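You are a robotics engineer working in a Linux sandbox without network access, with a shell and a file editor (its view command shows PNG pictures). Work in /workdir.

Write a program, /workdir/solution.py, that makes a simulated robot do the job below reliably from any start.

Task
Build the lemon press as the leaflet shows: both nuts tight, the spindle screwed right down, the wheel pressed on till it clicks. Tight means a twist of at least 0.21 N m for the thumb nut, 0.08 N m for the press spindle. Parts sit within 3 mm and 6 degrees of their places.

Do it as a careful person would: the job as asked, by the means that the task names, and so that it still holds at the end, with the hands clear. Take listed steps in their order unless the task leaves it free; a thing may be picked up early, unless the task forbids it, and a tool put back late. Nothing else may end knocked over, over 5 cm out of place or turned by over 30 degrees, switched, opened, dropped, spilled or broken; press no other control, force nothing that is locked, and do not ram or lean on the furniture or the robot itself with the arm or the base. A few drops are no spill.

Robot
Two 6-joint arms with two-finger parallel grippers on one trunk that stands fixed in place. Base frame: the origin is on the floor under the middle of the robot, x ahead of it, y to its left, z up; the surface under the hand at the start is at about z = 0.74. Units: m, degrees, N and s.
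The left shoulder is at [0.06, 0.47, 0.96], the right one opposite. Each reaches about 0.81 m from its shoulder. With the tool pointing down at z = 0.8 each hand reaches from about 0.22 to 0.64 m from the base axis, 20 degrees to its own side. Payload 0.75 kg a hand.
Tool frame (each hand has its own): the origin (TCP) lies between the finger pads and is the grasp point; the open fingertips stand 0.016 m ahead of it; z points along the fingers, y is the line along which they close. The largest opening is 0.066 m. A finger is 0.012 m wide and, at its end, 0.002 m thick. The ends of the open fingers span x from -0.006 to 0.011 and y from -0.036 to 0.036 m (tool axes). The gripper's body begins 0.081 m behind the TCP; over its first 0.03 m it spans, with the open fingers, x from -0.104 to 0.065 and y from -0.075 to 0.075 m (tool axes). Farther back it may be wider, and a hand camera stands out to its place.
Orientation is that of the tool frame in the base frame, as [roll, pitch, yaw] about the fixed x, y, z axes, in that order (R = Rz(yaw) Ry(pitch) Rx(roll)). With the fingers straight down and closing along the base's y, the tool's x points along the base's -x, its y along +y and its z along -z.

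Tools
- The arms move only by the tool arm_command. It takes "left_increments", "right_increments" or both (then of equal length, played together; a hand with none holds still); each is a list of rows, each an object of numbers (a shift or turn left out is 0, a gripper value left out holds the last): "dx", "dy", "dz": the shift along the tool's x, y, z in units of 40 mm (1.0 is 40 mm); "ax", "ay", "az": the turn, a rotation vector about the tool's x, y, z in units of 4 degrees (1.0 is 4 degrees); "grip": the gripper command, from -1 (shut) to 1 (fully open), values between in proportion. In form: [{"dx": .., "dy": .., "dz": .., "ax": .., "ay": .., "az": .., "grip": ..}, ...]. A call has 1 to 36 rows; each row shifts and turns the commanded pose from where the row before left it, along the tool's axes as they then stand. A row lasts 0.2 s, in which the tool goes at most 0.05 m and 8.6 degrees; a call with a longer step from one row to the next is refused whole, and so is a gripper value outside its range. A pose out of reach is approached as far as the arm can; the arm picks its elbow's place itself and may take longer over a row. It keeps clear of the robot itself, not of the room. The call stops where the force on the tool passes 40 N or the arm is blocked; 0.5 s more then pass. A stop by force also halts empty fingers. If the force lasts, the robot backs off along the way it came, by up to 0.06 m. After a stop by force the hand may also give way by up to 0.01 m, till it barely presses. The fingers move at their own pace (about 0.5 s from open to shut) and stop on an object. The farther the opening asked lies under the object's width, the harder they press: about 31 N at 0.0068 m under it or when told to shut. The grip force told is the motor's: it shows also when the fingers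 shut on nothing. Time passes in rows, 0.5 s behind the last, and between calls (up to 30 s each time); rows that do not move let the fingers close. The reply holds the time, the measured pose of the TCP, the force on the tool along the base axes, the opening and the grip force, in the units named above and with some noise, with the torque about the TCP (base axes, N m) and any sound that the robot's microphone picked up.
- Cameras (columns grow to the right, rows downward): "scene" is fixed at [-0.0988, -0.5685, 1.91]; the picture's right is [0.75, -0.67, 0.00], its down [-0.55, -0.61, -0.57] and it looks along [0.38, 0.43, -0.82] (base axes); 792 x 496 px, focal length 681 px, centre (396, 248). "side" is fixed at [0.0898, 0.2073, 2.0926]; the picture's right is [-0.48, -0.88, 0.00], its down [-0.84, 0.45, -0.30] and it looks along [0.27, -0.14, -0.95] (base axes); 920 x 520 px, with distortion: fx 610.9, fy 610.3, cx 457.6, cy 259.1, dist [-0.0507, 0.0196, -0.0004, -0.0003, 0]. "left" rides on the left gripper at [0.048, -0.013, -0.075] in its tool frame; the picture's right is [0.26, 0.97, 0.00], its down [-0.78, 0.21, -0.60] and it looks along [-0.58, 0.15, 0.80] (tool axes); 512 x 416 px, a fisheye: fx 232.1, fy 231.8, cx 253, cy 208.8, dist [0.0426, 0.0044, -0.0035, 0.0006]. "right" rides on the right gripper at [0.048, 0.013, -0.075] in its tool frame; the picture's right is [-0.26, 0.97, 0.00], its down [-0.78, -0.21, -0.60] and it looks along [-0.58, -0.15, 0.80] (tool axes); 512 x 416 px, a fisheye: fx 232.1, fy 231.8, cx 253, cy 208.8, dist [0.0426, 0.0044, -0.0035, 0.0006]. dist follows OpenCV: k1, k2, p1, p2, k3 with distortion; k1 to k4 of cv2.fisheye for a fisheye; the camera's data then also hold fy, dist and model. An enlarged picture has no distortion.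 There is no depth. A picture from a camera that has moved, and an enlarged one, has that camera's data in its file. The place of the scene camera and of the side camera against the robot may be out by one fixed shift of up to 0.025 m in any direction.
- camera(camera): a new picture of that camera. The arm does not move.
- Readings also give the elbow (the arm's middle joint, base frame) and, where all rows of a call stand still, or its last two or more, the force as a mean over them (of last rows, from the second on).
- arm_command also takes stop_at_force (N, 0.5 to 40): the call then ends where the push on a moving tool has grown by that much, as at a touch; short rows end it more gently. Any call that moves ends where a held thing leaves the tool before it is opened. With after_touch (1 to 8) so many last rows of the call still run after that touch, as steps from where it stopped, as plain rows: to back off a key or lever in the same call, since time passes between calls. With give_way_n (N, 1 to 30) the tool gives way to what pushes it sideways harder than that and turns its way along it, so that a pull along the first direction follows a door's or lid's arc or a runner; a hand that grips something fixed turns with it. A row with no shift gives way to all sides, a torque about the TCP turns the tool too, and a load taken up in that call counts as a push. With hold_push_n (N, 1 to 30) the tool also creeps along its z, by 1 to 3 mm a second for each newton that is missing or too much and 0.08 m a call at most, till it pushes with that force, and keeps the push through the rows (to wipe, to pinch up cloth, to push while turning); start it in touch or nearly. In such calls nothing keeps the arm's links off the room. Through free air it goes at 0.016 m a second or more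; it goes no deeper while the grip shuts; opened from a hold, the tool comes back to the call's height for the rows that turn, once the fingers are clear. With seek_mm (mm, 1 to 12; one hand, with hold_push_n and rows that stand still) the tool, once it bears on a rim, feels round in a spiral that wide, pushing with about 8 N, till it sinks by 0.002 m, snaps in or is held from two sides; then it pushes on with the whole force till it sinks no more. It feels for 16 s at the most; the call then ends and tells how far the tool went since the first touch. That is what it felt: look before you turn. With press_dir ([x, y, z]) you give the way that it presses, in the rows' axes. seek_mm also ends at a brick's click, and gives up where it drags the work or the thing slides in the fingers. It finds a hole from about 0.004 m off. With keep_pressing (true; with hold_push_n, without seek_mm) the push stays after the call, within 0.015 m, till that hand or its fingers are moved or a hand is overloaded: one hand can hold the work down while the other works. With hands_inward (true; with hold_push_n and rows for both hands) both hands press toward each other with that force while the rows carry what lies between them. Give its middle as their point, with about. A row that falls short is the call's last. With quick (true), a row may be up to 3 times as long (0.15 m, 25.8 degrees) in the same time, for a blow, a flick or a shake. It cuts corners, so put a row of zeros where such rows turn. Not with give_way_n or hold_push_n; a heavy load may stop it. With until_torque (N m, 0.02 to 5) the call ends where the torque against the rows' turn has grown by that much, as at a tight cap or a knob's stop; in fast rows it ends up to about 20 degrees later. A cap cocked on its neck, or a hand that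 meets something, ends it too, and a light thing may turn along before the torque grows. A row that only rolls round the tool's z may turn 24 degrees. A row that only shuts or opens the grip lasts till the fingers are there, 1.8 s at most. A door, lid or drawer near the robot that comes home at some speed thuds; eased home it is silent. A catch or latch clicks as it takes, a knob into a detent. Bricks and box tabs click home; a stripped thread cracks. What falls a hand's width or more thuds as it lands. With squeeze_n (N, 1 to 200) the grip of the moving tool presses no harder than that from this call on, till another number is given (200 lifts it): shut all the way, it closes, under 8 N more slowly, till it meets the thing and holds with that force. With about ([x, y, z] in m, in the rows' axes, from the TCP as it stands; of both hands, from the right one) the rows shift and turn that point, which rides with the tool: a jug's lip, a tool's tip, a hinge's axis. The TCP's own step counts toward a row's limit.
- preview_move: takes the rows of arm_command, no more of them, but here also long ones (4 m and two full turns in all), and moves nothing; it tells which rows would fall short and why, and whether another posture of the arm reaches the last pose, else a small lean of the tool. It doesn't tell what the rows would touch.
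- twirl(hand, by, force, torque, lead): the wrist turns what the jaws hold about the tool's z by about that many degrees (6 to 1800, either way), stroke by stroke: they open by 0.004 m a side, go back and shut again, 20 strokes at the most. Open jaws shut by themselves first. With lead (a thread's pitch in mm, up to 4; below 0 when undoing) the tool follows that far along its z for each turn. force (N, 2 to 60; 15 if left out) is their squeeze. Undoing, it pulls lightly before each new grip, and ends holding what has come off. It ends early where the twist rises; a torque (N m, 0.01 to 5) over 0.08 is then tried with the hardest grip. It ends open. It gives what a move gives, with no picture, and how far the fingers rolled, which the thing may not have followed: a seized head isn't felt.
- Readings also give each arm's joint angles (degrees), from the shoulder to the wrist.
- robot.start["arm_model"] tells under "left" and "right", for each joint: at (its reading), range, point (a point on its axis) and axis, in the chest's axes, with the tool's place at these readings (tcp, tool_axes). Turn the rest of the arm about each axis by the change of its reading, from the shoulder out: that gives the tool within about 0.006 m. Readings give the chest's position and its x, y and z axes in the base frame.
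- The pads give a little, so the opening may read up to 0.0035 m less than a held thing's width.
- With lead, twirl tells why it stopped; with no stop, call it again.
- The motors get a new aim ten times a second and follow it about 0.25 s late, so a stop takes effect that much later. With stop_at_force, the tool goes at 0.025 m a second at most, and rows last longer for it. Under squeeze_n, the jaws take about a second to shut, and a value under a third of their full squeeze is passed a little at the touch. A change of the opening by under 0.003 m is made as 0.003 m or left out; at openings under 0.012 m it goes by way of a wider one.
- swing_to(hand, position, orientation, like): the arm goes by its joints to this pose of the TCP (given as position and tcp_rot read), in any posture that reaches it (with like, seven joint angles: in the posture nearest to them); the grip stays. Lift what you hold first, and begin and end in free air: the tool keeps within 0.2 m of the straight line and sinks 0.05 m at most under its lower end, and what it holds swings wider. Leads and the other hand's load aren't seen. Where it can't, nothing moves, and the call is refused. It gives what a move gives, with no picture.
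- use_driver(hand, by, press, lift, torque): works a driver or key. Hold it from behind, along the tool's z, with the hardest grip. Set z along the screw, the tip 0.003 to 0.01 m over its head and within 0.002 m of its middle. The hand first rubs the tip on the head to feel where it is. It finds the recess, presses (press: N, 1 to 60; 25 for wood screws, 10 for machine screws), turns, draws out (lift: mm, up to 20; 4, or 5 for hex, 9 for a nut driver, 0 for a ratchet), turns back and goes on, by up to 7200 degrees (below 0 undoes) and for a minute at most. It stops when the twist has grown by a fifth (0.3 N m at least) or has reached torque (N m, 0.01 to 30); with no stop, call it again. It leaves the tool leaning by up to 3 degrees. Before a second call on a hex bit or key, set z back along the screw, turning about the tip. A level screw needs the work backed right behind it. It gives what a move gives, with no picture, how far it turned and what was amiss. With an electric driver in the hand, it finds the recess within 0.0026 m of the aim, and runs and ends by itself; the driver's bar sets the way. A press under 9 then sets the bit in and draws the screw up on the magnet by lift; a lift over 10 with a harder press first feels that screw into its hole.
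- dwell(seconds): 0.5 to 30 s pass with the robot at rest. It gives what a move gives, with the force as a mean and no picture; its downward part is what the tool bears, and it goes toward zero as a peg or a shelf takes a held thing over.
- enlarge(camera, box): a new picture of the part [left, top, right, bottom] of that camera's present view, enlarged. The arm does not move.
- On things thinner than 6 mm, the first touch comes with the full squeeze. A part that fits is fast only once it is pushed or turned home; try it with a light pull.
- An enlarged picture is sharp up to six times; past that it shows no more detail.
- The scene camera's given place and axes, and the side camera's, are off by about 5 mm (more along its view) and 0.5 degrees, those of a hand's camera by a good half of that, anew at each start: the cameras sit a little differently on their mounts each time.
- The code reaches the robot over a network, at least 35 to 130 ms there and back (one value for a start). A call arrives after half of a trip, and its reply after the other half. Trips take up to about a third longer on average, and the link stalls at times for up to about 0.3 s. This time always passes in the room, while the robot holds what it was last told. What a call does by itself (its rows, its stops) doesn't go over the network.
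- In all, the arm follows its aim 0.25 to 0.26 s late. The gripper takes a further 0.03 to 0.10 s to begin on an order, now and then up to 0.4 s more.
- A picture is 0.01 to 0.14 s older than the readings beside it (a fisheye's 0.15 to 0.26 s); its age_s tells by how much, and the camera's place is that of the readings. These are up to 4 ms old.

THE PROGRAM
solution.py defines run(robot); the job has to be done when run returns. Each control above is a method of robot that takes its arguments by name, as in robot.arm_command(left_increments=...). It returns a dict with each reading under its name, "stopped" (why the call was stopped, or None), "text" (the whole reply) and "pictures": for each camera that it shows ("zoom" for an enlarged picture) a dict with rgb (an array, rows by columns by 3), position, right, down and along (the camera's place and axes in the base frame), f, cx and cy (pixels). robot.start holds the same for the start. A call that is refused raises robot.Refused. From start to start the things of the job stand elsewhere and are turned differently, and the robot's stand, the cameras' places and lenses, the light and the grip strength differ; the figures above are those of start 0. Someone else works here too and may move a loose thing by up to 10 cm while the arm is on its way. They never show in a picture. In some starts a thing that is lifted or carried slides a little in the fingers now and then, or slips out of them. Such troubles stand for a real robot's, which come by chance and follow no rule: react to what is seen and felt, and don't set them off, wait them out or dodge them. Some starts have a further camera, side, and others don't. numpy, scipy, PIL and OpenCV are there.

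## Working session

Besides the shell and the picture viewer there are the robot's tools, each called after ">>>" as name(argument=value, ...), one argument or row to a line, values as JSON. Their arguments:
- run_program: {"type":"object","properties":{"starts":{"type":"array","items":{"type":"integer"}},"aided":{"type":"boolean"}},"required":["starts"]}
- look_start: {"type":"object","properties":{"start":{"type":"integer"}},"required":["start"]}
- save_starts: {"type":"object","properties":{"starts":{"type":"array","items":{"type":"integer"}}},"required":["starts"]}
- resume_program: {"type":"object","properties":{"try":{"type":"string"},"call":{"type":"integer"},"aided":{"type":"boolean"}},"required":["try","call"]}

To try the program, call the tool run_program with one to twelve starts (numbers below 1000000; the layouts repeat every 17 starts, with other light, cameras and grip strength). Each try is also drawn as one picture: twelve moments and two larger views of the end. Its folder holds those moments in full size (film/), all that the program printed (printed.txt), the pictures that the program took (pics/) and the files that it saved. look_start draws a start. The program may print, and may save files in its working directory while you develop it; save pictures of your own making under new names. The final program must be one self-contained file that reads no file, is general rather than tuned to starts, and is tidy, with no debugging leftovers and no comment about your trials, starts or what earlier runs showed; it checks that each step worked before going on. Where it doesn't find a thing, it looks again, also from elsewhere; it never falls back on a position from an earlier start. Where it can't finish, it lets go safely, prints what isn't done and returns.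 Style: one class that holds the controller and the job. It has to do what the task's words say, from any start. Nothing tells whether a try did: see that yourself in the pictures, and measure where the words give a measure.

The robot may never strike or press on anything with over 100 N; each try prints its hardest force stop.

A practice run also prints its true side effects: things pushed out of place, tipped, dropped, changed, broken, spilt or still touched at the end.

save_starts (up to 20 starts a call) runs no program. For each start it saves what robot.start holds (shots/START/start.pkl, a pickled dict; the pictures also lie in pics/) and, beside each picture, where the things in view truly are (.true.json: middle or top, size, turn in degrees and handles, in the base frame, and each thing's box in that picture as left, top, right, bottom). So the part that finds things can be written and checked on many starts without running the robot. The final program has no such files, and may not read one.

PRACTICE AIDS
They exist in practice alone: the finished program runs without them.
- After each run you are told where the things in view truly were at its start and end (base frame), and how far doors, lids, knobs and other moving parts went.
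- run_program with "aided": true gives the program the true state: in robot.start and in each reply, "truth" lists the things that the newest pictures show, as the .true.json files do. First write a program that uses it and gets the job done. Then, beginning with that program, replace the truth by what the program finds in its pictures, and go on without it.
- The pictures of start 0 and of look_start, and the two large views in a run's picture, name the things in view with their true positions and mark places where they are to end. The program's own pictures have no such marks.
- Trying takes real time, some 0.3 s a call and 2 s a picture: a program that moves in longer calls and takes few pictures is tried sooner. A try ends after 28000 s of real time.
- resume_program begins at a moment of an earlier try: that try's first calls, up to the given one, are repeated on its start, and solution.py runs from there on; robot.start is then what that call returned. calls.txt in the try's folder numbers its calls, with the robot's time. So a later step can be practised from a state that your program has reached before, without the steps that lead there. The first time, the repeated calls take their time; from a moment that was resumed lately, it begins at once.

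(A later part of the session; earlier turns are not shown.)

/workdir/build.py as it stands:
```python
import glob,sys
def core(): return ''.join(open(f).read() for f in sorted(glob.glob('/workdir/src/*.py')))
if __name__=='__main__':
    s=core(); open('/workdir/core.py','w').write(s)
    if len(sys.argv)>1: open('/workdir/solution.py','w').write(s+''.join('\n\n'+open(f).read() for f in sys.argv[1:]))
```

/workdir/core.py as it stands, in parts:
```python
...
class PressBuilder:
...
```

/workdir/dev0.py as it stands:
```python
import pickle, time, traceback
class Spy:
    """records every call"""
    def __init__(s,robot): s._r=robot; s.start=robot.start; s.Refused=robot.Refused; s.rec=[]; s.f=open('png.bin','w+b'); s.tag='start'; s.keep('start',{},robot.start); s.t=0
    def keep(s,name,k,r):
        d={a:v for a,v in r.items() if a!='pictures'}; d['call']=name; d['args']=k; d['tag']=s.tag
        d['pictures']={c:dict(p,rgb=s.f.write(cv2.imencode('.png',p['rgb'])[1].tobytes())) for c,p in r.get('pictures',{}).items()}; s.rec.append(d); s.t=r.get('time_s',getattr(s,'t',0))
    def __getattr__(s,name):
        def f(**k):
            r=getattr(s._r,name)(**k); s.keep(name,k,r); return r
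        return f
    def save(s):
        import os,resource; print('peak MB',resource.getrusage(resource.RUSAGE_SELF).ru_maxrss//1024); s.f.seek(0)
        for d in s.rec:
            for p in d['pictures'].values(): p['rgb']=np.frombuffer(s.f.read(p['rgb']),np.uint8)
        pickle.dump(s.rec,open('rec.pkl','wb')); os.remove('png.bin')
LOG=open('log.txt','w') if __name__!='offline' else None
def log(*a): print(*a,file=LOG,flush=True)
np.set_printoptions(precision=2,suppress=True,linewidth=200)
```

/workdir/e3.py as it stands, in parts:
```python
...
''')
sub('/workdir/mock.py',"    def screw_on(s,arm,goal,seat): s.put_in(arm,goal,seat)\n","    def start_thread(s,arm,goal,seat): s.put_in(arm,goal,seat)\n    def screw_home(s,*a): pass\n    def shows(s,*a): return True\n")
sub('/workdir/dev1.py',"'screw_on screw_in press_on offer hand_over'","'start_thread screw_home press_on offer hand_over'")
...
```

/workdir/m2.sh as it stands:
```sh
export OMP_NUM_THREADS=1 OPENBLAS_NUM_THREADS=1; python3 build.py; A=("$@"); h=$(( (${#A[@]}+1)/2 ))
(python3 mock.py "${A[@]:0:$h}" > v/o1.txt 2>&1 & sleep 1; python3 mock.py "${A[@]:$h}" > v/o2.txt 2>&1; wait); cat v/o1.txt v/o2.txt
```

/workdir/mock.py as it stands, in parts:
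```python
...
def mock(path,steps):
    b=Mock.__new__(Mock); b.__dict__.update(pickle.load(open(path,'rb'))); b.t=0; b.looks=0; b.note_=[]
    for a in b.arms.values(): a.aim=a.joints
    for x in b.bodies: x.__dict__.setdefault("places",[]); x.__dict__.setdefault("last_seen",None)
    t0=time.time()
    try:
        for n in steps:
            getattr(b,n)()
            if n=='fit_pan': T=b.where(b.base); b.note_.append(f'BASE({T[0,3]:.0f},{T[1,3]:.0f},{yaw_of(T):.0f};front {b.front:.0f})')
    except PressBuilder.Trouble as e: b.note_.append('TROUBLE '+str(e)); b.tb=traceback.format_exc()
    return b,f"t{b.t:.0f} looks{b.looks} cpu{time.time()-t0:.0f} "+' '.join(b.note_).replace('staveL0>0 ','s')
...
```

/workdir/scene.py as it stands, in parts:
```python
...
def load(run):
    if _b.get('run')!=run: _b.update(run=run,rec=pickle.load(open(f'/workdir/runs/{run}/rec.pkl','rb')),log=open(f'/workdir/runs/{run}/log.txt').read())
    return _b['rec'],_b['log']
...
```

```bash
cd /workdir && cat > cfg.py <<'EOF'
RESUME=None
STEPS='survey fit_pan fit_staves fit_hoop fit_ram fit_tubes fit_beam fit_nuts fit_spindle fit_wheel stand_down'.split()
EOF
python3 - <<'EOF'
s=open('/workdir/mock.py').read()
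if 'fresh' not in s:
    s=s.replace("    t0=time.time()\n    try:\n        for n in steps:","    fresh=PressBuilder(Record(start=pickle.load(open('cases/start.pkl','rb'))))\n    for x,y in zip(b.bodies,fresh.bodies): x.shape=y.shape; x.rise=y.rise\n    t0=time.time()\n    try:\n        for n in steps:")
    open('/workdir/mock.py','w').write(s)
EOF
bash m2.sh lay/{0,1,2,3,4,5,6,7,8,10,12,14,15,16}.pkl
```

```text
0.pkl t556 looks162 cpu44 nutL0>0t nutR0>0t panR15>15 BASE(368,32,-90;front 278) sssssssssshoopL0>0 ramL0>0 tubeR35>35 tubeR15>15 beamR15>15 nutL0>0 nutR0>0 spindleR1 spindleL45>0 wheelR15>15
1.pkl t621 looks174 cpu48 nutL0>0t nutR15>15t panR0>0 BASE(340,16,-90;front 246) sssssssssshoopL0>0 ramL0>0 tubeR30>30 tubeR15>15 beamR15>15 nutL0>0 nutR0>0 spindleR32>19t spindleR1 spindleL45>0 wheelR15>15
2.pkl t556 looks162 cpu41 nutL0>0t nutR0>0t panR15>15 BASE(332,56,-90;front 238) sssssssssshoopL0>0 ramL15>15 tubeR35>35 tubeR15>15 beamR15>15 nutL0>0 nutR0>0 spindleR1 spindleL45>0 wheelR15>15
3.pkl t556 looks162 cpu34 nutL0>0t nutR0>0t panR0>0 BASE(324,8,-90;front 230) sssssssssshoopL0>0 ramL0>0 tubeR30>30 tubeR30>30 beamR0>0 nutL0>0 nutR0>0 spindleR15 spindleL45>0 wheelR0>0
4.pkl t610 looks174 cpu35 nutL0>0t nutR0>0t panR0>0t panR15>15 BASE(376,36,-90;front 286) sssssssssshoopL0>0 ramL0>0 tubeR35>35 tubeR30>30 beamR15>15 nutL0>0 nutR0>0 spindleR1 spindleL45>0 wheelR15>15
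5.pkl t550 looks162 cpu34 nutL0>0t nutR0>0t panR15>15 BASE(340,28,-90;front 246) sssssssssshoopL0>0 ramL0>0 tubeR35>35 tubeR30>30 beamR15>15 nutL0>0 nutR0>0 spindleR3 spindleL45>0 wheelR15>15
6.pkl t561 looks162 cpu39 nutL0>0t nutR0>0t panR0>0 BASE(352,-12,-90;front 286) staveL15>15 staveL15>15 sssssstaveL15>15 staveL30>30 staveL15>15 hoopL0>0 ramL15>15 tubeR30>30 tubeR15>15 beamR0>0 nutL0>0 nutR0>0 spindleR1 spindleL45>0 wheelR0>0
7.pkl t561 looks162 cpu40 nutL0>0t nutR0>0t panR0>0 BASE(376,36,-90;front 286) sssssssssshoopL0>0 ramL15>15 tubeR35>35 tubeR30>30 beamR15>15 nutL0>0 nutR0>0 spindleR1 spindleL45>0 wheelR15>15
8.pkl t622 looks174 cpu50 nutL0>0t nutR15>15t panL0>0 BASE(324,8,-90;front 230) sssssssssshoopL0>0 ramL0>0 tubeR30>30 tubeR30>30 beamR0>0 nutL0>0 nutR0>0 spindleR6>16t spindleR15 spindleL45>0 wheelR15>15
10.pkl t588 looks168 cpu41 nutL15>15t nutR0>0t panR0>0 BASE(324,8,-90;front 230) sssssssssshoopL0>0 ramL15>15 tubeR30>30 tubeR0>0 beamR0>0 nutL0>0 nutR0>0 spindleR18>9t spindleR15 spindleL45>0 wheelR15>15
12.pkl t556 looks162 cpu33 nutL0>0t nutR0>0t panR15>15 BASE(332,12,-90;front 238) sssssssssshoopL0>0 ramL0>0 tubeR35>35 tubeR30>30 beamR0>0 nutL0>0 nutR0>0 spindleR1 spindleL45>0 wheelR15>15
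14.pkl t580 looks168 cpu40 nutL0>0t nutR0>0t panR15>15 BASE(332,36,-90;front 238) sssssssssshoopL0>0 ramL15>15 tubeR30>30 tubeR15>15 beamR15>15 nutL0>0 nutR0>0 spindleR39>33t spindleR1 spindleL45>0 wheelR15>15
15.pkl t559 looks162 cpu38 nutL0>0t nutR0>0t panR0>0 BASE(328,-8,-90;front 238) sssssssssstaveL15>15 hoopL0>0 ramL0>0 tubeR35>35 tubeR30>30 beamR0>0 nutL0>0 nutR0>0 spindleR1 spindleL45>0 wheelR0>0
16.pkl t623 looks174 cpu47 nutL0>0t nutR0>0t panR0>0 BASE(332,12,-90;front 238) sssssssssshoopL0>0 ramL0>0 tubeR30>30 tubeR15>15 beamR0>0 nutL0>0 nutR0>0 spindleR37>21t spindleR1 spindleL45>0 wheelR15>15
```

```bash
cd /workdir && python3 build.py dev0.py dev1.py cfg.py; du -sh runs; df -h /workdir | tail -1
```

```text
14G	runs
/dev/vda        252G   17G   65G  20% /
```

>>> run_program(
  starts=[99,100,101,102,103,104,105,106,107,108],
)

```text
start 99: the program ran to its end; ended at 1404 s after 929 calls; force stops 0; side effects: none; picture: runs/026_start99/film.png
truly, at the start (base frame, m): press base middle [0.468, 0.052, 0.808], turned -84.0 degrees; juice pan middle [0.363, -0.174, 0.75], turned -90.0 degrees; stave middle [0.323, 0.414, 0.777], turned -100.0 degrees; stave middle [0.317, 0.38, 0.777], turned -100.0 degrees; stave middle [0.311, 0.347, 0.777], turned -100.0 degrees; stave middle [0.305, 0.314, 0.777], turned -100.0 degrees; stave middle [0.3, 0.28, 0.777], turned -100.0 degrees; stave middle [0.374, 0.405, 0.777], turned -100.0 degrees; stave middle [0.368, 0.372, 0.777], turned -100.0 degrees; stave middle [0.363, 0.338, 0.777], turned -100.0 degrees; stave middle [0.357, 0.305, 0.777], turned -100.0 degrees; stave middle [0.351, 0.271, 0.777], turned -100.0 degrees; spacer tube middle [0.599, -0.201, 0.792], turned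 -85.0 degrees; spacer tube middle [0.604, -0.255, 0.792], turned -85.0 degrees; hoop middle [0.473, 0.297, 0.747], turned -167.0 degrees; press ram middle [0.651, 0.397, 0.774], turned 5.0 degrees
truly, at the end (base frame, m): press base middle [0.33, 0.037, 0.808], turned -90.0 degrees; juice pan middle [0.317, 0.038, 0.762], turned -90.0 degrees; stave middle [0.363, 0.015, 0.788], turned -126.0 degrees; stave middle [0.342, -0.001, 0.788], turned -162.0 degrees; stave middle [0.318, 0.0, 0.788], turned 162.0 degrees; stave middle [0.298, 0.015, 0.788], turned -54.0 degrees; stave middle [0.291, 0.038, 0.788], turned -90.0 degrees; stave middle [0.298, 0.061, 0.788], turned -126.0 degrees; stave middle [0.318, 0.076, 0.788], turned -162.0 degrees; stave middle [0.343, 0.076, 0.788], turned -18.0 degrees; stave middle [0.363, 0.061, 0.788], turned -54.0 degrees; stave middle [0.37, 0.038, 0.788], turned -90.0 degrees; spacer tube middle [0.33, 0.131, 0.798], turned -45.0 degrees; spacer tube middle [0.33, -0.055, 0.798], turned -44.0 degrees; hoop middle [0.332, 0.037, 0.815], turned 165.0 degrees; press ram middle [0.331, 0.036, 0.802], turned -39.0 degrees
DONE
peak MB 267
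real 1831 robot 1404.3

start 100: the program ran to its end; ended at 1410 s after 915 calls; force stops 0; side effects: none; picture: runs/026_start100/film.png
truly, at the start (base frame, m): press base middle [0.431, -0.02, 0.808], turned -84.0 degrees; juice pan middle [0.369, -0.267, 0.75], turned -96.0 degrees; stave middle [0.333, 0.301, 0.777], turned -105.0 degrees; stave middle [0.324, 0.269, 0.777], turned -105.0 degrees; stave middle [0.315, 0.236, 0.777], turned -105.0 degrees; stave middle [0.306, 0.203, 0.777], turned -105.0 degrees; stave middle [0.297, 0.17, 0.777], turned -105.0 degrees; stave middle [0.383, 0.288, 0.777], turned -105.0 degrees; stave middle [0.374, 0.255, 0.777], turned -105.0 degrees; stave middle [0.365, 0.222, 0.777], turned -105.0 degrees; stave middle [0.356, 0.189, 0.777], turned -105.0 degrees; stave middle [0.347, 0.157, 0.777], turned -105.0 degrees; spacer tube middle [0.69, -0.241, 0.792], turned -76.0 degrees; spacer tube middle [0.704, -0.295, 0.792], turned -76.0 degrees; hoop middle [0.482, 0.205, 0.747], turned -93.0 degrees; press ram middle [0.525, 0.327, 0.774], turned -170.0 degrees
truly, at the end (base frame, m): press base middle [0.332, -0.009, 0.808], turned -90.0 degrees; juice pan middle [0.319, -0.009, 0.762], turned -90.0 degrees; stave middle [0.365, -0.033, 0.788], turned -126.0 degrees; stave middle [0.345, -0.047, 0.788], turned -162.0 degrees; stave middle [0.32, -0.047, 0.788], turned -18.0 degrees; stave middle [0.3, -0.032, 0.788], turned -54.0 degrees; stave middle [0.292, -0.009, 0.788], turned -90.0 degrees; stave middle [0.3, 0.015, 0.788], turned -126.0 degrees; stave middle [0.319, 0.029, 0.788], turned -162.0 degrees; stave middle [0.344, 0.029, 0.788], turned -18.0 degrees; stave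 middle [0.365, 0.015, 0.788], turned -54.0 degrees; stave middle [0.373, -0.009, 0.788], turned -90.0 degrees; spacer tube middle [0.331, 0.084, 0.798], turned -30.0 degrees; spacer tube middle [0.332, -0.101, 0.798], turned -75.0 degrees; hoop middle [0.333, -0.009, 0.815], turned -123.0 degrees; press ram middle [0.334, -0.01, 0.802], turned 145.0 degrees
DONE
peak MB 273
real 1833 robot 1410.1

start 101: the program ran to its end; ended at 1531 s after 945 calls; force stops 0; side effects: none; picture: runs/026_start101/film.png
truly, at the start (base frame, m): press base middle [0.46, 0.122, 0.808], turned 100.0 degrees; juice pan middle [0.373, -0.131, 0.75], turned 141.0 degrees; stave middle [0.29, 0.435, 0.777], turned -78.0 degrees; stave middle [0.297, 0.402, 0.777], turned -78.0 degrees; stave middle [0.304, 0.369, 0.777], turned -78.0 degrees; stave middle [0.311, 0.335, 0.777], turned -78.0 degrees; stave middle [0.318, 0.302, 0.777], turned -78.0 degrees; stave middle [0.341, 0.446, 0.777], turned -78.0 degrees; stave middle [0.348, 0.413, 0.777], turned -78.0 degrees; stave middle [0.355, 0.379, 0.777], turned -78.0 degrees; stave middle [0.362, 0.346, 0.777], turned -78.0 degrees; stave middle [0.369, 0.313, 0.777], turned -78.0 degrees; spacer tube middle [0.596, -0.113, 0.792], turned -87.0 degrees; spacer tube middle [0.599, -0.167, 0.792], turned -87.0 degrees; hoop middle [0.487, 0.374, 0.747], turned -93.0 degrees; press ram middle [0.558, 0.493, 0.774], turned -107.0 degrees
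truly, at the end (base frame, m): press base middle [0.33, 0.015, 0.808], turned 88.0 degrees; juice pan middle [0.317, 0.016, 0.762], turned -92.0 degrees; stave middle [0.362, -0.009, 0.788], turned -129.0 degrees; stave middle [0.341, -0.023, 0.788], turned -164.0 degrees; stave middle [0.316, -0.022, 0.788], turned -20.0 degrees; stave middle [0.297, -0.006, 0.788], turned -56.0 degrees; stave middle [0.291, 0.017, 0.788], turned -92.0 degrees; stave middle [0.299, 0.04, 0.788], turned -129.0 degrees; stave middle [0.319, 0.054, 0.788], turned -164.0 degrees; stave middle [0.344, 0.054, 0.788], turned -21.0 degrees; stave middle [0.364, 0.038, 0.788], turned -56.0 degrees; stave middle [0.37, 0.014, 0.788], turned -93.0 degrees; spacer tube middle [0.333, 0.109, 0.798], turned -48.0 degrees; spacer tube middle [0.326, -0.077, 0.798], turned -62.0 degrees; hoop middle [0.33, 0.016, 0.815], turned -142.0 degrees; press ram middle [0.331, 0.014, 0.802], turned -169.0 degrees
DONE
peak MB 269
real 1945 robot 1530.8

start 102: the program ran to its end; ended at 1414 s after 925 calls; force stops 0; side effects: none; picture: runs/026_start102/film.png
truly, at the start (base frame, m): press base middle [0.472, -0.002, 0.808], turned -91.0 degrees; juice pan middle [0.352, -0.215, 0.75], turned -93.0 degrees; stave middle [0.392, 0.359, 0.777], turned -98.0 degrees; stave middle [0.388, 0.325, 0.777], turned -98.0 degrees; stave middle [0.383, 0.291, 0.777], turned -98.0 degrees; stave middle [0.378, 0.258, 0.777], turned -98.0 degrees; stave middle [0.374, 0.224, 0.777], turned -98.0 degrees; stave middle [0.444, 0.352, 0.777], turned -98.0 degrees; stave middle [0.439, 0.318, 0.777], turned -98.0 degrees; stave middle [0.435, 0.284, 0.777], turned -98.0 degrees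; stave middle [0.43, 0.251, 0.777], turned -98.0 degrees; stave middle [0.425, 0.217, 0.777], turned -98.0 degrees; spacer tube middle [0.652, -0.284, 0.792], turned -102.0 degrees; spacer tube middle [0.641, -0.338, 0.792], turned -102.0 degrees; hoop middle [0.54, 0.233, 0.747], turned -82.0 degrees; press ram middle [0.587, 0.356, 0.774], turned 172.0 degrees
truly, at the end (base frame, m): press base middle [0.382, 0.037, 0.808], turned -89.0 degrees; juice pan middle [0.37, 0.037, 0.762], turned -89.0 degrees; stave middle [0.416, 0.015, 0.788], turned -125.0 degrees; stave middle [0.396, 0.0, 0.788], turned -161.0 degrees; stave middle [0.371, -0.001, 0.788], turned -17.0 degrees; stave middle [0.351, 0.013, 0.788], turned -53.0 degrees; stave middle [0.343, 0.037, 0.788], turned -89.0 degrees; stave middle [0.35, 0.06, 0.788], turned -124.0 degrees; stave middle [0.369, 0.075, 0.788], turned -159.0 degrees; stave middle [0.394, 0.076, 0.788], turned -17.0 degrees; stave middle [0.414, 0.062, 0.788], turned -53.0 degrees; stave middle [0.423, 0.039, 0.788], turned -89.0 degrees; spacer tube middle [0.38, 0.131, 0.798], turned -29.0 degrees; spacer tube middle [0.384, -0.055, 0.798], turned -58.0 degrees; hoop middle [0.384, 0.037, 0.815], turned -106.0 degrees; press ram middle [0.384, 0.037, 0.802], turned 129.0 degrees
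DONE
peak MB 268
real 1807 robot 1413.5

start 103: the program ran to its end; ended at 1441 s after 923 calls; force stops 0; side effects: none; picture: runs/026_start103/film.png
truly, at the start (base frame, m): press base middle [0.467, 0.124, 0.808], turned -87.0 degrees; juice pan middle [0.346, -0.124, 0.75], turned 103.0 degrees; stave middle [0.296, 0.436, 0.777], turned -94.0 degrees; stave middle [0.294, 0.402, 0.777], turned -94.0 degrees; stave middle [0.292, 0.368, 0.777], turned -94.0 degrees; stave middle [0.289, 0.334, 0.777], turned -94.0 degrees; stave middle [0.287, 0.3, 0.777], turned -94.0 degrees; stave middle [0.348, 0.432, 0.777], turned -94.0 degrees; stave middle [0.346, 0.398, 0.777], turned -94.0 degrees; stave middle [0.344, 0.364, 0.777], turned -94.0 degrees; stave middle [0.341, 0.33, 0.777], turned -94.0 degrees; stave middle [0.339, 0.297, 0.777], turned -94.0 degrees; spacer tube middle [0.591, -0.131, 0.792], turned -89.0 degrees; spacer tube middle [0.592, -0.186, 0.792], turned -89.0 degrees; hoop middle [0.483, 0.375, 0.747], turned -80.0 degrees; press ram middle [0.625, 0.464, 0.774], turned 156.0 degrees
truly, at the end (base frame, m): press base middle [0.333, 0.019, 0.808], turned -91.0 degrees; juice pan middle [0.319, 0.02, 0.762], turned -91.0 degrees; stave middle [0.365, -0.005, 0.788], turned -127.0 degrees; stave middle [0.344, -0.019, 0.788], turned -163.0 degrees; stave middle [0.32, -0.018, 0.788], turned -19.0 degrees; stave middle [0.3, -0.003, 0.788], turned -55.0 degrees; stave middle [0.292, 0.02, 0.788], turned -91.0 degrees; stave middle [0.301, 0.043, 0.788], turned -127.0 degrees; stave middle [0.321, 0.058, 0.788], turned -163.0 degrees; stave middle [0.346, 0.057, 0.788], turned -20.0 degrees; stave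 middle [0.365, 0.042, 0.788], turned -55.0 degrees; stave middle [0.373, 0.019, 0.788], turned -91.0 degrees; spacer tube middle [0.335, 0.113, 0.798], turned -61.0 degrees; spacer tube middle [0.332, -0.073, 0.798], turned -61.0 degrees; hoop middle [0.334, 0.019, 0.815], turned -124.0 degrees; press ram middle [0.334, 0.019, 0.802], turned 96.0 degrees
DONE
peak MB 283
real 1878 robot 1440.9

start 104: the program ran to its end; ended at 1439 s after 927 calls; force stops 0; side effects: none; picture: runs/026_start104/film.png
truly, at the start (base frame, m): press base middle [0.478, 0.066, 0.808], turned -92.0 degrees; juice pan middle [0.385, -0.155, 0.75], turned -89.0 degrees; stave middle [0.289, 0.386, 0.777], turned -76.0 degrees; stave middle [0.298, 0.353, 0.777], turned -76.0 degrees; stave middle [0.306, 0.32, 0.777], turned -76.0 degrees; stave middle [0.314, 0.287, 0.777], turned -76.0 degrees; stave middle [0.323, 0.254, 0.777], turned -76.0 degrees; stave middle [0.34, 0.399, 0.777], turned -76.0 degrees; stave middle [0.348, 0.366, 0.777], turned -76.0 degrees; stave middle [0.356, 0.333, 0.777], turned -76.0 degrees; stave middle [0.365, 0.3, 0.777], turned -76.0 degrees; stave middle [0.373, 0.267, 0.777], turned -76.0 degrees; spacer tube middle [0.595, -0.161, 0.792], turned -82.0 degrees; spacer tube middle [0.602, -0.216, 0.792], turned -82.0 degrees; hoop middle [0.488, 0.328, 0.747], turned -37.0 degrees; press ram middle [0.631, 0.422, 0.774], turned 47.0 degrees
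truly, at the end (base frame, m): press base middle [0.333, 0.055, 0.808], turned -90.0 degrees; juice pan middle [0.321, 0.054, 0.762], turned -90.0 degrees; stave middle [0.366, 0.03, 0.788], turned -126.0 degrees; stave middle [0.346, 0.017, 0.788], turned 18.0 degrees; stave middle [0.322, 0.016, 0.788], turned -18.0 degrees; stave middle [0.302, 0.031, 0.788], turned -54.0 degrees; stave middle [0.294, 0.055, 0.788], turned -90.0 degrees; stave middle [0.302, 0.078, 0.788], turned -126.0 degrees; stave middle [0.322, 0.092, 0.788], turned 18.0 degrees; stave middle [0.346, 0.092, 0.788], turned -19.0 degrees; stave middle [0.366, 0.078, 0.788], turned -54.0 degrees; stave middle [0.374, 0.054, 0.788], turned -90.0 degrees; spacer tube middle [0.333, 0.148, 0.798], turned -30.0 degrees; spacer tube middle [0.333, -0.038, 0.798], turned -45.0 degrees; hoop middle [0.335, 0.055, 0.815], turned -79.0 degrees; press ram middle [0.334, 0.054, 0.802], turned -12.0 degrees
DONE
peak MB 273
real 1867 robot 1439.0

start 105: the program ran to its end; ended at 1620 s after 1122 calls; force stops 0; side effects: none; picture: runs/026_start105/film.png
truly, at the start (base frame, m): press base middle [0.457, 0.071, 0.808], turned -97.0 degrees; juice pan middle [0.404, -0.213, 0.75], turned -60.0 degrees; stave middle [0.304, 0.418, 0.777], turned -86.0 degrees; stave middle [0.306, 0.384, 0.777], turned -86.0 degrees; stave middle [0.308, 0.35, 0.777], turned -86.0 degrees; stave middle [0.311, 0.316, 0.777], turned -86.0 degrees; stave middle [0.313, 0.282, 0.777], turned -86.0 degrees; stave middle [0.356, 0.421, 0.777], turned -86.0 degrees; stave middle [0.358, 0.387, 0.777], turned -86.0 degrees; stave middle [0.36, 0.354, 0.777], turned -86.0 degrees; stave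 middle [0.362, 0.32, 0.777], turned -86.0 degrees; stave middle [0.365, 0.286, 0.777], turned -86.0 degrees; spacer tube middle [0.647, -0.188, 0.792], turned -61.0 degrees; spacer tube middle [0.674, -0.236, 0.792], turned -61.0 degrees; hoop middle [0.488, 0.261, 0.747], turned -92.0 degrees; press ram middle [0.476, 0.422, 0.774], turned 33.0 degrees
truly, at the end (base frame, m): press base middle [0.328, 0.015, 0.808], turned -90.0 degrees; juice pan middle [0.315, 0.015, 0.762], turned -91.0 degrees; stave middle [0.36, -0.009, 0.788], turned -127.0 degrees; stave middle [0.34, -0.024, 0.788], turned -163.0 degrees; stave middle [0.315, -0.023, 0.788], turned -19.0 degrees; stave middle [0.295, -0.008, 0.788], turned -55.0 degrees; stave middle [0.288, 0.015, 0.788], turned -91.0 degrees; stave middle [0.296, 0.039, 0.788], turned -127.0 degrees; stave middle [0.316, 0.053, 0.788], turned -163.0 degrees; stave middle [0.341, 0.052, 0.788], turned -20.0 degrees; stave middle [0.361, 0.038, 0.788], turned -55.0 degrees; stave middle [0.368, 0.014, 0.788], turned -91.0 degrees; spacer tube middle [0.328, 0.109, 0.798], turned -16.0 degrees; spacer tube middle [0.328, -0.077, 0.798], turned -46.0 degrees; hoop middle [0.328, 0.014, 0.815], turned -123.0 degrees; press ram middle [0.328, 0.015, 0.802], turned -14.0 degrees
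EXC fit_wheel Trouble('the wheel is not seated')
peak MB 273
real 2108 robot 1619.6

start 106: the program ran to its end; ended at 1686 s after 1041 calls; force stops 0; side effects: none; picture: runs/026_start106/film.png
truly, at the start (base frame, m): press base middle [0.474, 0.136, 0.808], turned -90.0 degrees; juice pan middle [0.476, -0.103, 0.75], turned 92.0 degrees; stave middle [0.352, 0.448, 0.777], turned -65.0 degrees; stave middle [0.367, 0.417, 0.777], turned -65.0 degrees; stave middle [0.382, 0.387, 0.777], turned -65.0 degrees; stave middle [0.396, 0.356, 0.777], turned -65.0 degrees; stave middle [0.411, 0.325, 0.777], turned -65.0 degrees; stave middle [0.399, 0.47, 0.777], turned -65.0 degrees; stave middle [0.414, 0.44, 0.777], turned -65.0 degrees; stave middle [0.429, 0.409, 0.777], turned -65.0 degrees; stave middle [0.443, 0.378, 0.777], turned -65.0 degrees; stave middle [0.458, 0.347, 0.777], turned -65.0 degrees; spacer tube middle [0.645, -0.156, 0.792], turned -70.0 degrees; spacer tube middle [0.663, -0.207, 0.792], turned -70.0 degrees; hoop middle [0.561, 0.321, 0.747], turned -94.0 degrees; press ram middle [0.576, 0.445, 0.774], turned 66.0 degrees
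truly, at the end (base frame, m): press base middle [0.374, 0.042, 0.808], turned -92.0 degrees; juice pan middle [0.361, 0.043, 0.762], turned -93.0 degrees; stave middle [0.405, 0.017, 0.788], turned -129.0 degrees; stave middle [0.384, 0.003, 0.788], turned 15.0 degrees; stave middle [0.36, 0.005, 0.788], turned -21.0 degrees; stave middle [0.341, 0.02, 0.788], turned -57.0 degrees; stave middle [0.334, 0.044, 0.788], turned -92.0 degrees; stave middle [0.343, 0.067, 0.788], turned -129.0 degrees; stave middle [0.363, 0.08, 0.788], turned 15.0 degrees; stave middle [0.388, 0.079, 0.788], turned -21.0 degrees; stave middle [0.407, 0.064, 0.788], turned -57.0 degrees; stave middle [0.414, 0.04, 0.788], turned -93.0 degrees; spacer tube middle [0.378, 0.135, 0.798], turned -32.0 degrees; spacer tube middle [0.371, -0.051, 0.798], turned -48.0 degrees; hoop middle [0.374, 0.041, 0.815], turned -130.0 degrees; press ram middle [0.375, 0.04, 0.802], turned 20.0 degrees
DONE
peak MB 352
real 2110 robot 1685.6

start 107: the program ran to its end; ended at 1418 s after 912 calls; force stops 0; side effects: none; picture: runs/026_start107/film.png
truly, at the start (base frame, m): press base middle [0.446, 0.052, 0.808], turned -87.0 degrees; juice pan middle [0.362, -0.186, 0.75], turned -92.0 degrees; stave middle [0.354, 0.379, 0.777], turned -90.0 degrees; stave middle [0.354, 0.345, 0.777], turned -90.0 degrees; stave middle [0.354, 0.311, 0.777], turned -90.0 degrees; stave middle [0.354, 0.277, 0.777], turned -90.0 degrees; stave middle [0.354, 0.243, 0.777], turned -90.0 degrees; stave middle [0.406, 0.379, 0.777], turned -90.0 degrees; stave middle [0.406, 0.345, 0.777], turned -90.0 degrees; stave middle [0.406, 0.311, 0.777], turned -90.0 degrees; stave middle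 [0.406, 0.277, 0.777], turned -90.0 degrees; stave middle [0.406, 0.243, 0.777], turned -90.0 degrees; spacer tube middle [0.666, -0.169, 0.792], turned -90.0 degrees; spacer tube middle [0.666, -0.224, 0.792], turned -90.0 degrees; hoop middle [0.506, 0.256, 0.747], turned 83.0 degrees; press ram middle [0.567, 0.447, 0.774], turned 46.0 degrees
truly, at the end (base frame, m): press base middle [0.335, 0.03, 0.808], turned -90.0 degrees; juice pan middle [0.321, 0.031, 0.762], turned -90.0 degrees; stave middle [0.367, 0.007, 0.788], turned -126.0 degrees; stave middle [0.347, -0.008, 0.788], turned -162.0 degrees; stave middle [0.322, -0.007, 0.788], turned -19.0 degrees; stave middle [0.302, 0.007, 0.788], turned -54.0 degrees; stave middle [0.294, 0.031, 0.788], turned -92.0 degrees; stave middle [0.302, 0.055, 0.788], turned -126.0 degrees; stave middle [0.322, 0.069, 0.788], turned -162.0 degrees; stave middle [0.347, 0.069, 0.788], turned -18.0 degrees; stave middle [0.367, 0.054, 0.788], turned -54.0 degrees; stave middle [0.375, 0.03, 0.788], turned -91.0 degrees; spacer tube middle [0.334, 0.124, 0.798], turned -60.0 degrees; spacer tube middle [0.335, -0.062, 0.798], turned -76.0 degrees; hoop middle [0.334, 0.03, 0.815], turned 51.0 degrees; press ram middle [0.335, 0.029, 0.802], turned -14.0 degrees
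DONE
peak MB 280
real 1813 robot 1418.3

start 108: the program ran to its end; ended at 1437 s after 934 calls; force stops 0; side effects: none; picture: runs/026_start108/film.png
truly, at the start (base frame, m): press base middle [0.513, -0.033, 0.808], turned -87.0 degrees; juice pan middle [0.423, -0.256, 0.75], turned -76.0 degrees; stave middle [0.348, 0.265, 0.777], turned -88.0 degrees; stave middle [0.349, 0.231, 0.777], turned -88.0 degrees; stave middle [0.35, 0.197, 0.777], turned -88.0 degrees; stave middle [0.35, 0.164, 0.777], turned -88.0 degrees; stave middle [0.351, 0.13, 0.777], turned -88.0 degrees; stave middle [0.4, 0.267, 0.777], turned -88.0 degrees; stave middle [0.401, 0.233, 0.777], turned -88.0 degrees; stave middle [0.401, 0.199, 0.777], turned -88.0 degrees; stave middle [0.402, 0.165, 0.777], turned -88.0 degrees; stave middle [0.403, 0.131, 0.777], turned -88.0 degrees; spacer tube middle [0.661, -0.319, 0.792], turned -94.0 degrees; spacer tube middle [0.657, -0.374, 0.792], turned -94.0 degrees; hoop middle [0.532, 0.189, 0.747], turned -63.0 degrees; press ram middle [0.628, 0.332, 0.774], turned -5.0 degrees
truly, at the end (base frame, m): press base middle [0.355, -0.014, 0.808], turned -91.0 degrees; juice pan middle [0.341, -0.014, 0.762], turned -90.0 degrees; stave middle [0.387, -0.037, 0.788], turned -126.0 degrees; stave middle [0.367, -0.052, 0.788], turned -162.0 degrees; stave middle [0.341, -0.052, 0.788], turned -18.0 degrees; stave middle [0.322, -0.037, 0.788], turned -55.0 degrees; stave middle [0.314, -0.013, 0.788], turned -90.0 degrees; stave middle [0.322, 0.01, 0.788], turned -126.0 degrees; stave middle [0.342, 0.025, 0.788], turned 18.0 degrees; stave middle [0.367, 0.024, 0.788], turned -19.0 degrees;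 stave middle [0.387, 0.009, 0.788], turned -54.0 degrees; stave middle [0.395, -0.014, 0.788], turned -90.0 degrees; spacer tube middle [0.356, 0.08, 0.798], turned -45.0 degrees; spacer tube middle [0.354, -0.107, 0.798], turned -45.0 degrees; hoop middle [0.355, -0.014, 0.815], turned -96.0 degrees; press ram middle [0.354, -0.014, 0.802], turned -51.0 degrees
DONE
peak MB 279
real 1837 robot 1437.1
```

```bash
cd /workdir; for d in runs/026_*; do awk -v d=$(basename $d) '/> pick [LR]/{k=$5} /TROUBLE/{ print d, k, $0}' $d/log.txt | cut -c1-150 | awk '{$1=$1};1' | uniq -c | head -12; done; grep -n "===== fit_spindle" runs/026_start105/log.txt; awk '/===== fit_wheel/{f=1} f' runs/026_start105/log.txt | cut -c1-220 | head -90
```

```text
      1 026_start101 spindle TROUBLE close_in the spindle is not where it was
      1 026_start103 nut TROUBLE close_in the nut is not where it was
      1 026_start104 nut TROUBLE close_in the nut is not where it was
      1 026_start104 beam TROUBLE put_in the beam sticks on its way in
      1 026_start105 beam TROUBLE put_in the beam sticks on its way in
      9 026_start105 wheel TROUBLE check_seat the wheel is not seated
      1 026_start106 pan TROUBLE travel the arm was stopped: stopped in row 5 (right hand): the held thing left the tool; the commanded pose is now the measu
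      1 026_start106 pan TROUBLE travel the arm was stopped: stopped in row 6 (right hand): the held thing left the tool; the commanded pose is now the measu
      1 026_start106 ram TROUBLE travel the arm was stopped: stopped in row 4 (left hand): the held thing left the tool; the commanded pose is now the measure
      1 026_start106 spindle TROUBLE lower the arm was stopped: stopped in row 4 (left hand): the held thing left the tool; the commanded pose is now the mea
      1 026_start107 beam TROUBLE put_in the beam sticks on its way in
844:===== fit_spindle 747 t 1128.9 real 1515 cpu 208
===== fit_wheel 881 t 1341.9 real 1750 cpu 225
[881] plan wheel -> <right cost 0.52 tilt 0/0 carry>  cpu0.6
[881 t1342]> pick R wheel .
 [883] travel L -> None miss [ 2.3 -0.8  1.6] n2 
 [883 t1347]> close_in R wheel .
  [885] travel R -> None miss [2.1 0.4 3.4] n2 
  [886] confirm wheel -> True [-1.1 -0.4 -1.1 -0.   0.2 -0. ] [0.87, [0.88, 0.86, 0.41]] 
  [888] confirm wheel -> True [ 0.   0.2 -0.4 -0.   0.   0. ] [0.88, [0.73, 0.84, 0.38]] 
  [888] settle R -> None miss [-0.2 -1.3  3.1] n0 
  [890] settle R -> None miss [-0.1 -0.2 -0.5] n1 
  [891] set_grip R ->  open 22.9 f 32.7 
 [893] confirm wheel -> True [-0.1  0.2 -0.2  0.3 -0.4 -0. ] [0.9, [0.61, 0.74, 0.43]] 
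[893] plan wheel -> <right cost 0.52 tilt 0/0 carry>  
[894] travel R -> None miss [-0.1 -0.3 -3.5] n1 cpu2.9
[895] confirm wheel -> True [-0.   0.1 -0.1 -0.2  0.  -0. ] [0.86, [0.59, 0.74, 0.25]] 
[895] confirm base -> True [0.1 1.2 0.9 0.1 0.1 0.2] [0.86, [0.96, 0.55, 0.37]] 
[895] confirm beam -> True [ 0.   0.4 -0.1 -0.   0.   0. ] [0.76, [0.94, 0.61, 0.21]] 
[895] confirm spindle -> False [0. 0. 0. 0. 0. 0.] [0.46] 
[895 t1368]> press_on R . [  0.   0.  14. 135.   0.   0.]
 [895 t1368]> line_up R . [  0.   0.  14. 135.   0.   0.] (0,0)
  [897] confirm wheel -> True [ 0.   0.  -0.  -0.1  0.  -0. ] [0.87, [0.59, 0.76, 0.24]] 
  [897] confirm base -> True [-0.1 -0.  -0.  -0.   0.   0. ] [0.92, [0.95, 0.6, 0.35]] 
  [897] confirm beam -> True [ 0.   0.1 -0.2  0.  -0.  -0. ] [0.74, [0.93, 0.61, 0.22]] 
  [897] confirm spindle -> False [0. 0. 0. 0. 0. 0.] [0.53] 
  [900] settle R -> None miss [-0.1 -0.5 -0.6] n3 
 [902] lower R -> 3.94 miss [-0.3 -0.1  3.9] n2 
 [902 t1376]> line_up R . [  0.   0.  14. 135.   0.   0.] (0,0)
  [904] confirm wheel -> True [-0.   0.  -0.  -0.   0.2 -0. ] [0.89, [0.58, 0.75, 0.24]] 
  [904] confirm base -> True [ 0.3 -0.3  0.2 -0.  -0.   0. ] [0.89, [0.96, 0.57, 0.34]] 
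  [904] confirm beam -> True [ 0.   0.2 -0.1  0.   0.  -0. ] [0.76, [0.92, 0.62, 0.23]] 
  [904] confirm spindle -> False [0. 0. 0. 0. 0. 0.] [0.45] 
  [908] settle R -> None miss [ 0.5 -0.3 -2. ] n4 
 [909] lower R -> -0.52 miss [ 0.5  0.4 -0.5] n1 
 [910] confirm wheel -> True [-0.   0.  -0.  -0.1 -0.  -0. ] [0.9, [0.59, 0.73, 0.22]] 
 [912] lower R -> 2.39 miss [0.1 0.4 2.4] n2 
 [913] push R ->  F [-2.2, -4.2, 10.4] T [-0.01, -0.01, 0.02] lead [0.03 0.76 0.15 0.04 0.15 0.01] tcp [326.9   8.5 923.7 179.5   0.2 179.8] load [  0.   -0.1 155.3 135.3  -0.4   0. ]  
 [914] push R ->  F [1.4, 1.9, 18.7] T [0.09, 0.0, -0.03] lead [ 0.02  1.34  0.63  0.1   0.17 -0.11] tcp [326.9   8.6 923.5 179.5   0.3 179.7] load [ -0.1  -0.1 155.1 135.3  -0.5   0. ]  
 [915] push R ->  F [3.8, 6.0, 22.2] T [-0.14, 0.1, -0.01] lead [ 0.02  1.85  0.68  0.06  0.46 -0.09] tcp [326.9   8.9 922.4 179.5   0.4 179.5] load [ -0.5  -0.1 154.  135.3  -0.7   0.1] heard: snap 
 [916] push R ->  F [3.4, 5.0, 2.9] T [-0.25, 0.19, 0.0] lead [ 0.01 -1.43 -0.44  0.12 -0.07 -0.13] tcp [326.9   8.8 922.9 179.5   0.5 179.5] load [ -0.4   0.  154.5 135.3  -0.8   0. ]  
 [917] set_grip R ->  open 33.8 f 0.1 
 [918 t1394]> check_seat R wheel .
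  [919] confirm base -> True [-0.   0.1  0.9  0.   0.1  0. ] [0.89, [0.97, 0.61, 0.41]] 
  [919] confirm beam -> True [ 0.   0.2 -0.1  0.   0.  -0. ] [0.8, [0.95, 0.59, 0.26]] 
  [919] confirm spindle -> False [0. 0. 0. 0. 0. 0.] [0.43] 
  [919] confirm wheel -> True [ 0.   0.1  2.9  0.1 -0.   0. ] [0.83, [0.82, 0.76, 0.22]] 
  TROUBLE check_seat the wheel is not seated
[919 t1394]> recover
[919] plan wheel -> <left cost 0.17 tilt 0/0 carry>  
[919 t1394]> pick L wheel .
 [921] travel R -> None miss [ 0.3 -0.1  2.6] n2 
 [921 t1400]> close_in L wheel .
  [922] travel L -> None miss [-1.5  0.  -1.5] n1 
  [923] confirm base -> True [ 1.2  0.   0.2  0.  -0.1 -0.1] [0.89, [0.95, 0.62, 0.4]] 
  [923] confirm wheel -> True [-0.6 -0.5 -0.4  0.1 -0.  -0. ] [0.85, [0.84, 0.75, 0.23]] 
  [925] confirm base -> True [-0.7 -0.5 -0.2 -0.1  0.1 -0. ] [0.92, [0.93, 0.63, 0.37]] 
  [925] confirm wheel -> True [ 0.1  0.  -0.  -0.   0.   0. ] [0.85, [0.71, 0.78, 0.26]] 
  [925] settle L -> None miss [-0.7 -0.  -0.6] n0 
  [926] settle L -> None miss [-0.8  0.3 -0.4] n0 
  [927] set_grip L ->  open 22.9 f 32.5 
 [929] confirm wheel -> True [-0.  -0.2 -0.3 -0.5  0.   0. ] [0.9, [0.58, 0.74, 0.24]] 
[929] plan wheel -> <left cost 0.14 tilt 1/1 carry>  
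[930] travel L -> None miss [-0.4  0.1 -0.5] n1 
[931] confirm wheel -> True [ 0.  -0.   0.   0.   0.1 -0. ] [0.87, [0.58, 0.74, 0.26]] 
[931] confirm base -> True [ 0.1 -0.2  0.1 -0.  -0.  -0.1] [0.94, [0.95, 0.63, 0.37]] 
[931] confirm beam -> True [ 0.   0.1 -0.3 -0.   0.  -0. ] [0.69, [0.94, 0.64, 0.24]] 
[931] confirm spindle -> False [0. 0. 0. 0. 0. 0.] [0.58, [0.97, 0.44, 0.0]] 
[931 t1412]> press_on L . [  0.   0.  14. 135.   0.   0.]
 [931 t1412]> line_up L . [  0.   0.  14. 135.   0.   0.] (1.20,0)
  [933] confirm wheel -> True [-0.   0.  -0.  -0.1 -0.1  0. ] [0.92, [0.58, 0.75, 0.23]] 
  [933] confirm base -> True [-0.1 -0.1 -0.1 -0.   0.   0. ] [0.96, [0.95, 0.68, 0.34]] 
  [933] confirm beam -> True [-0.   0.1 -0.2 -0.   0.  -0. ] [0.81, [0.93, 0.61, 0.26]] 
  [933] confirm spindle -> False [0. 0. 0. 0. 0. 0.] [0.6, [0.91, 0.23, 0.0]] 
  [937] settle L -> None miss [-0.7 -0.5 -2.1] n4 
 [938] lower L -> -0.78 miss [-2.  -0.  -0.8] n1 
 [939] confirm wheel -> True [-0.   0.   0.   0.5  0.2  0. ] [0.92, [0.58, 0.76, 0.21]] 
 [940] lower L -> 1.69 miss [ 0.  -0.1  1.7] n1 
 [941] push L ->  F [-1.4, 3.3, -0.9] T [-0.16, -0.16, 0.03] lead [ 0.03 -1.3  -0.6  -0.08  0.22  0.04] tcp [325.7   7.4 923.8 164.   -0.5 179.7] load [  0.3  -0.5 155.6 134.9   0.1   0.3]  
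 [942] set_grip L ->  open 33.8 f 0.0 
 [943 t1426]> check_seat L wheel .
  [944] confirm base -> True [ 0.1 -0.3  0.1 -0.  -0.  -0. ] [0.91, [0.95, 0.61, 0.41]] 
  [944] confirm beam -> True [ 0.   0.1 -0.1  0.   0.  -0. ] [0.78, [0.93, 0.56, 0.26]] 
  [944] confirm spindle -> False [0. 0. 0. 0. 0. 0.] [0.51] 
  [944] confirm wheel -> True [-0.4 -0.   3.4 -0.2 -0.1 -0. ] [0.88, [0.83, 0.77, 0.21]] 
  TROUBLE check_seat the wheel is not seated
[944 t1426]> recover
[944] plan wheel -> <left cost 0.18 tilt 0/0 carry>  
[944 t1426]> pick L wheel .
 [944 t1426]> close_in L wheel .
  [946] travel L -> None miss [-0.6 -0.1 -1.8] n2 
  [947] confirm base -> True [ 0.1 -0.3 -0.  -0.  -0.   0. ] [0.9, [0.94, 0.64, 0.41]] 
```

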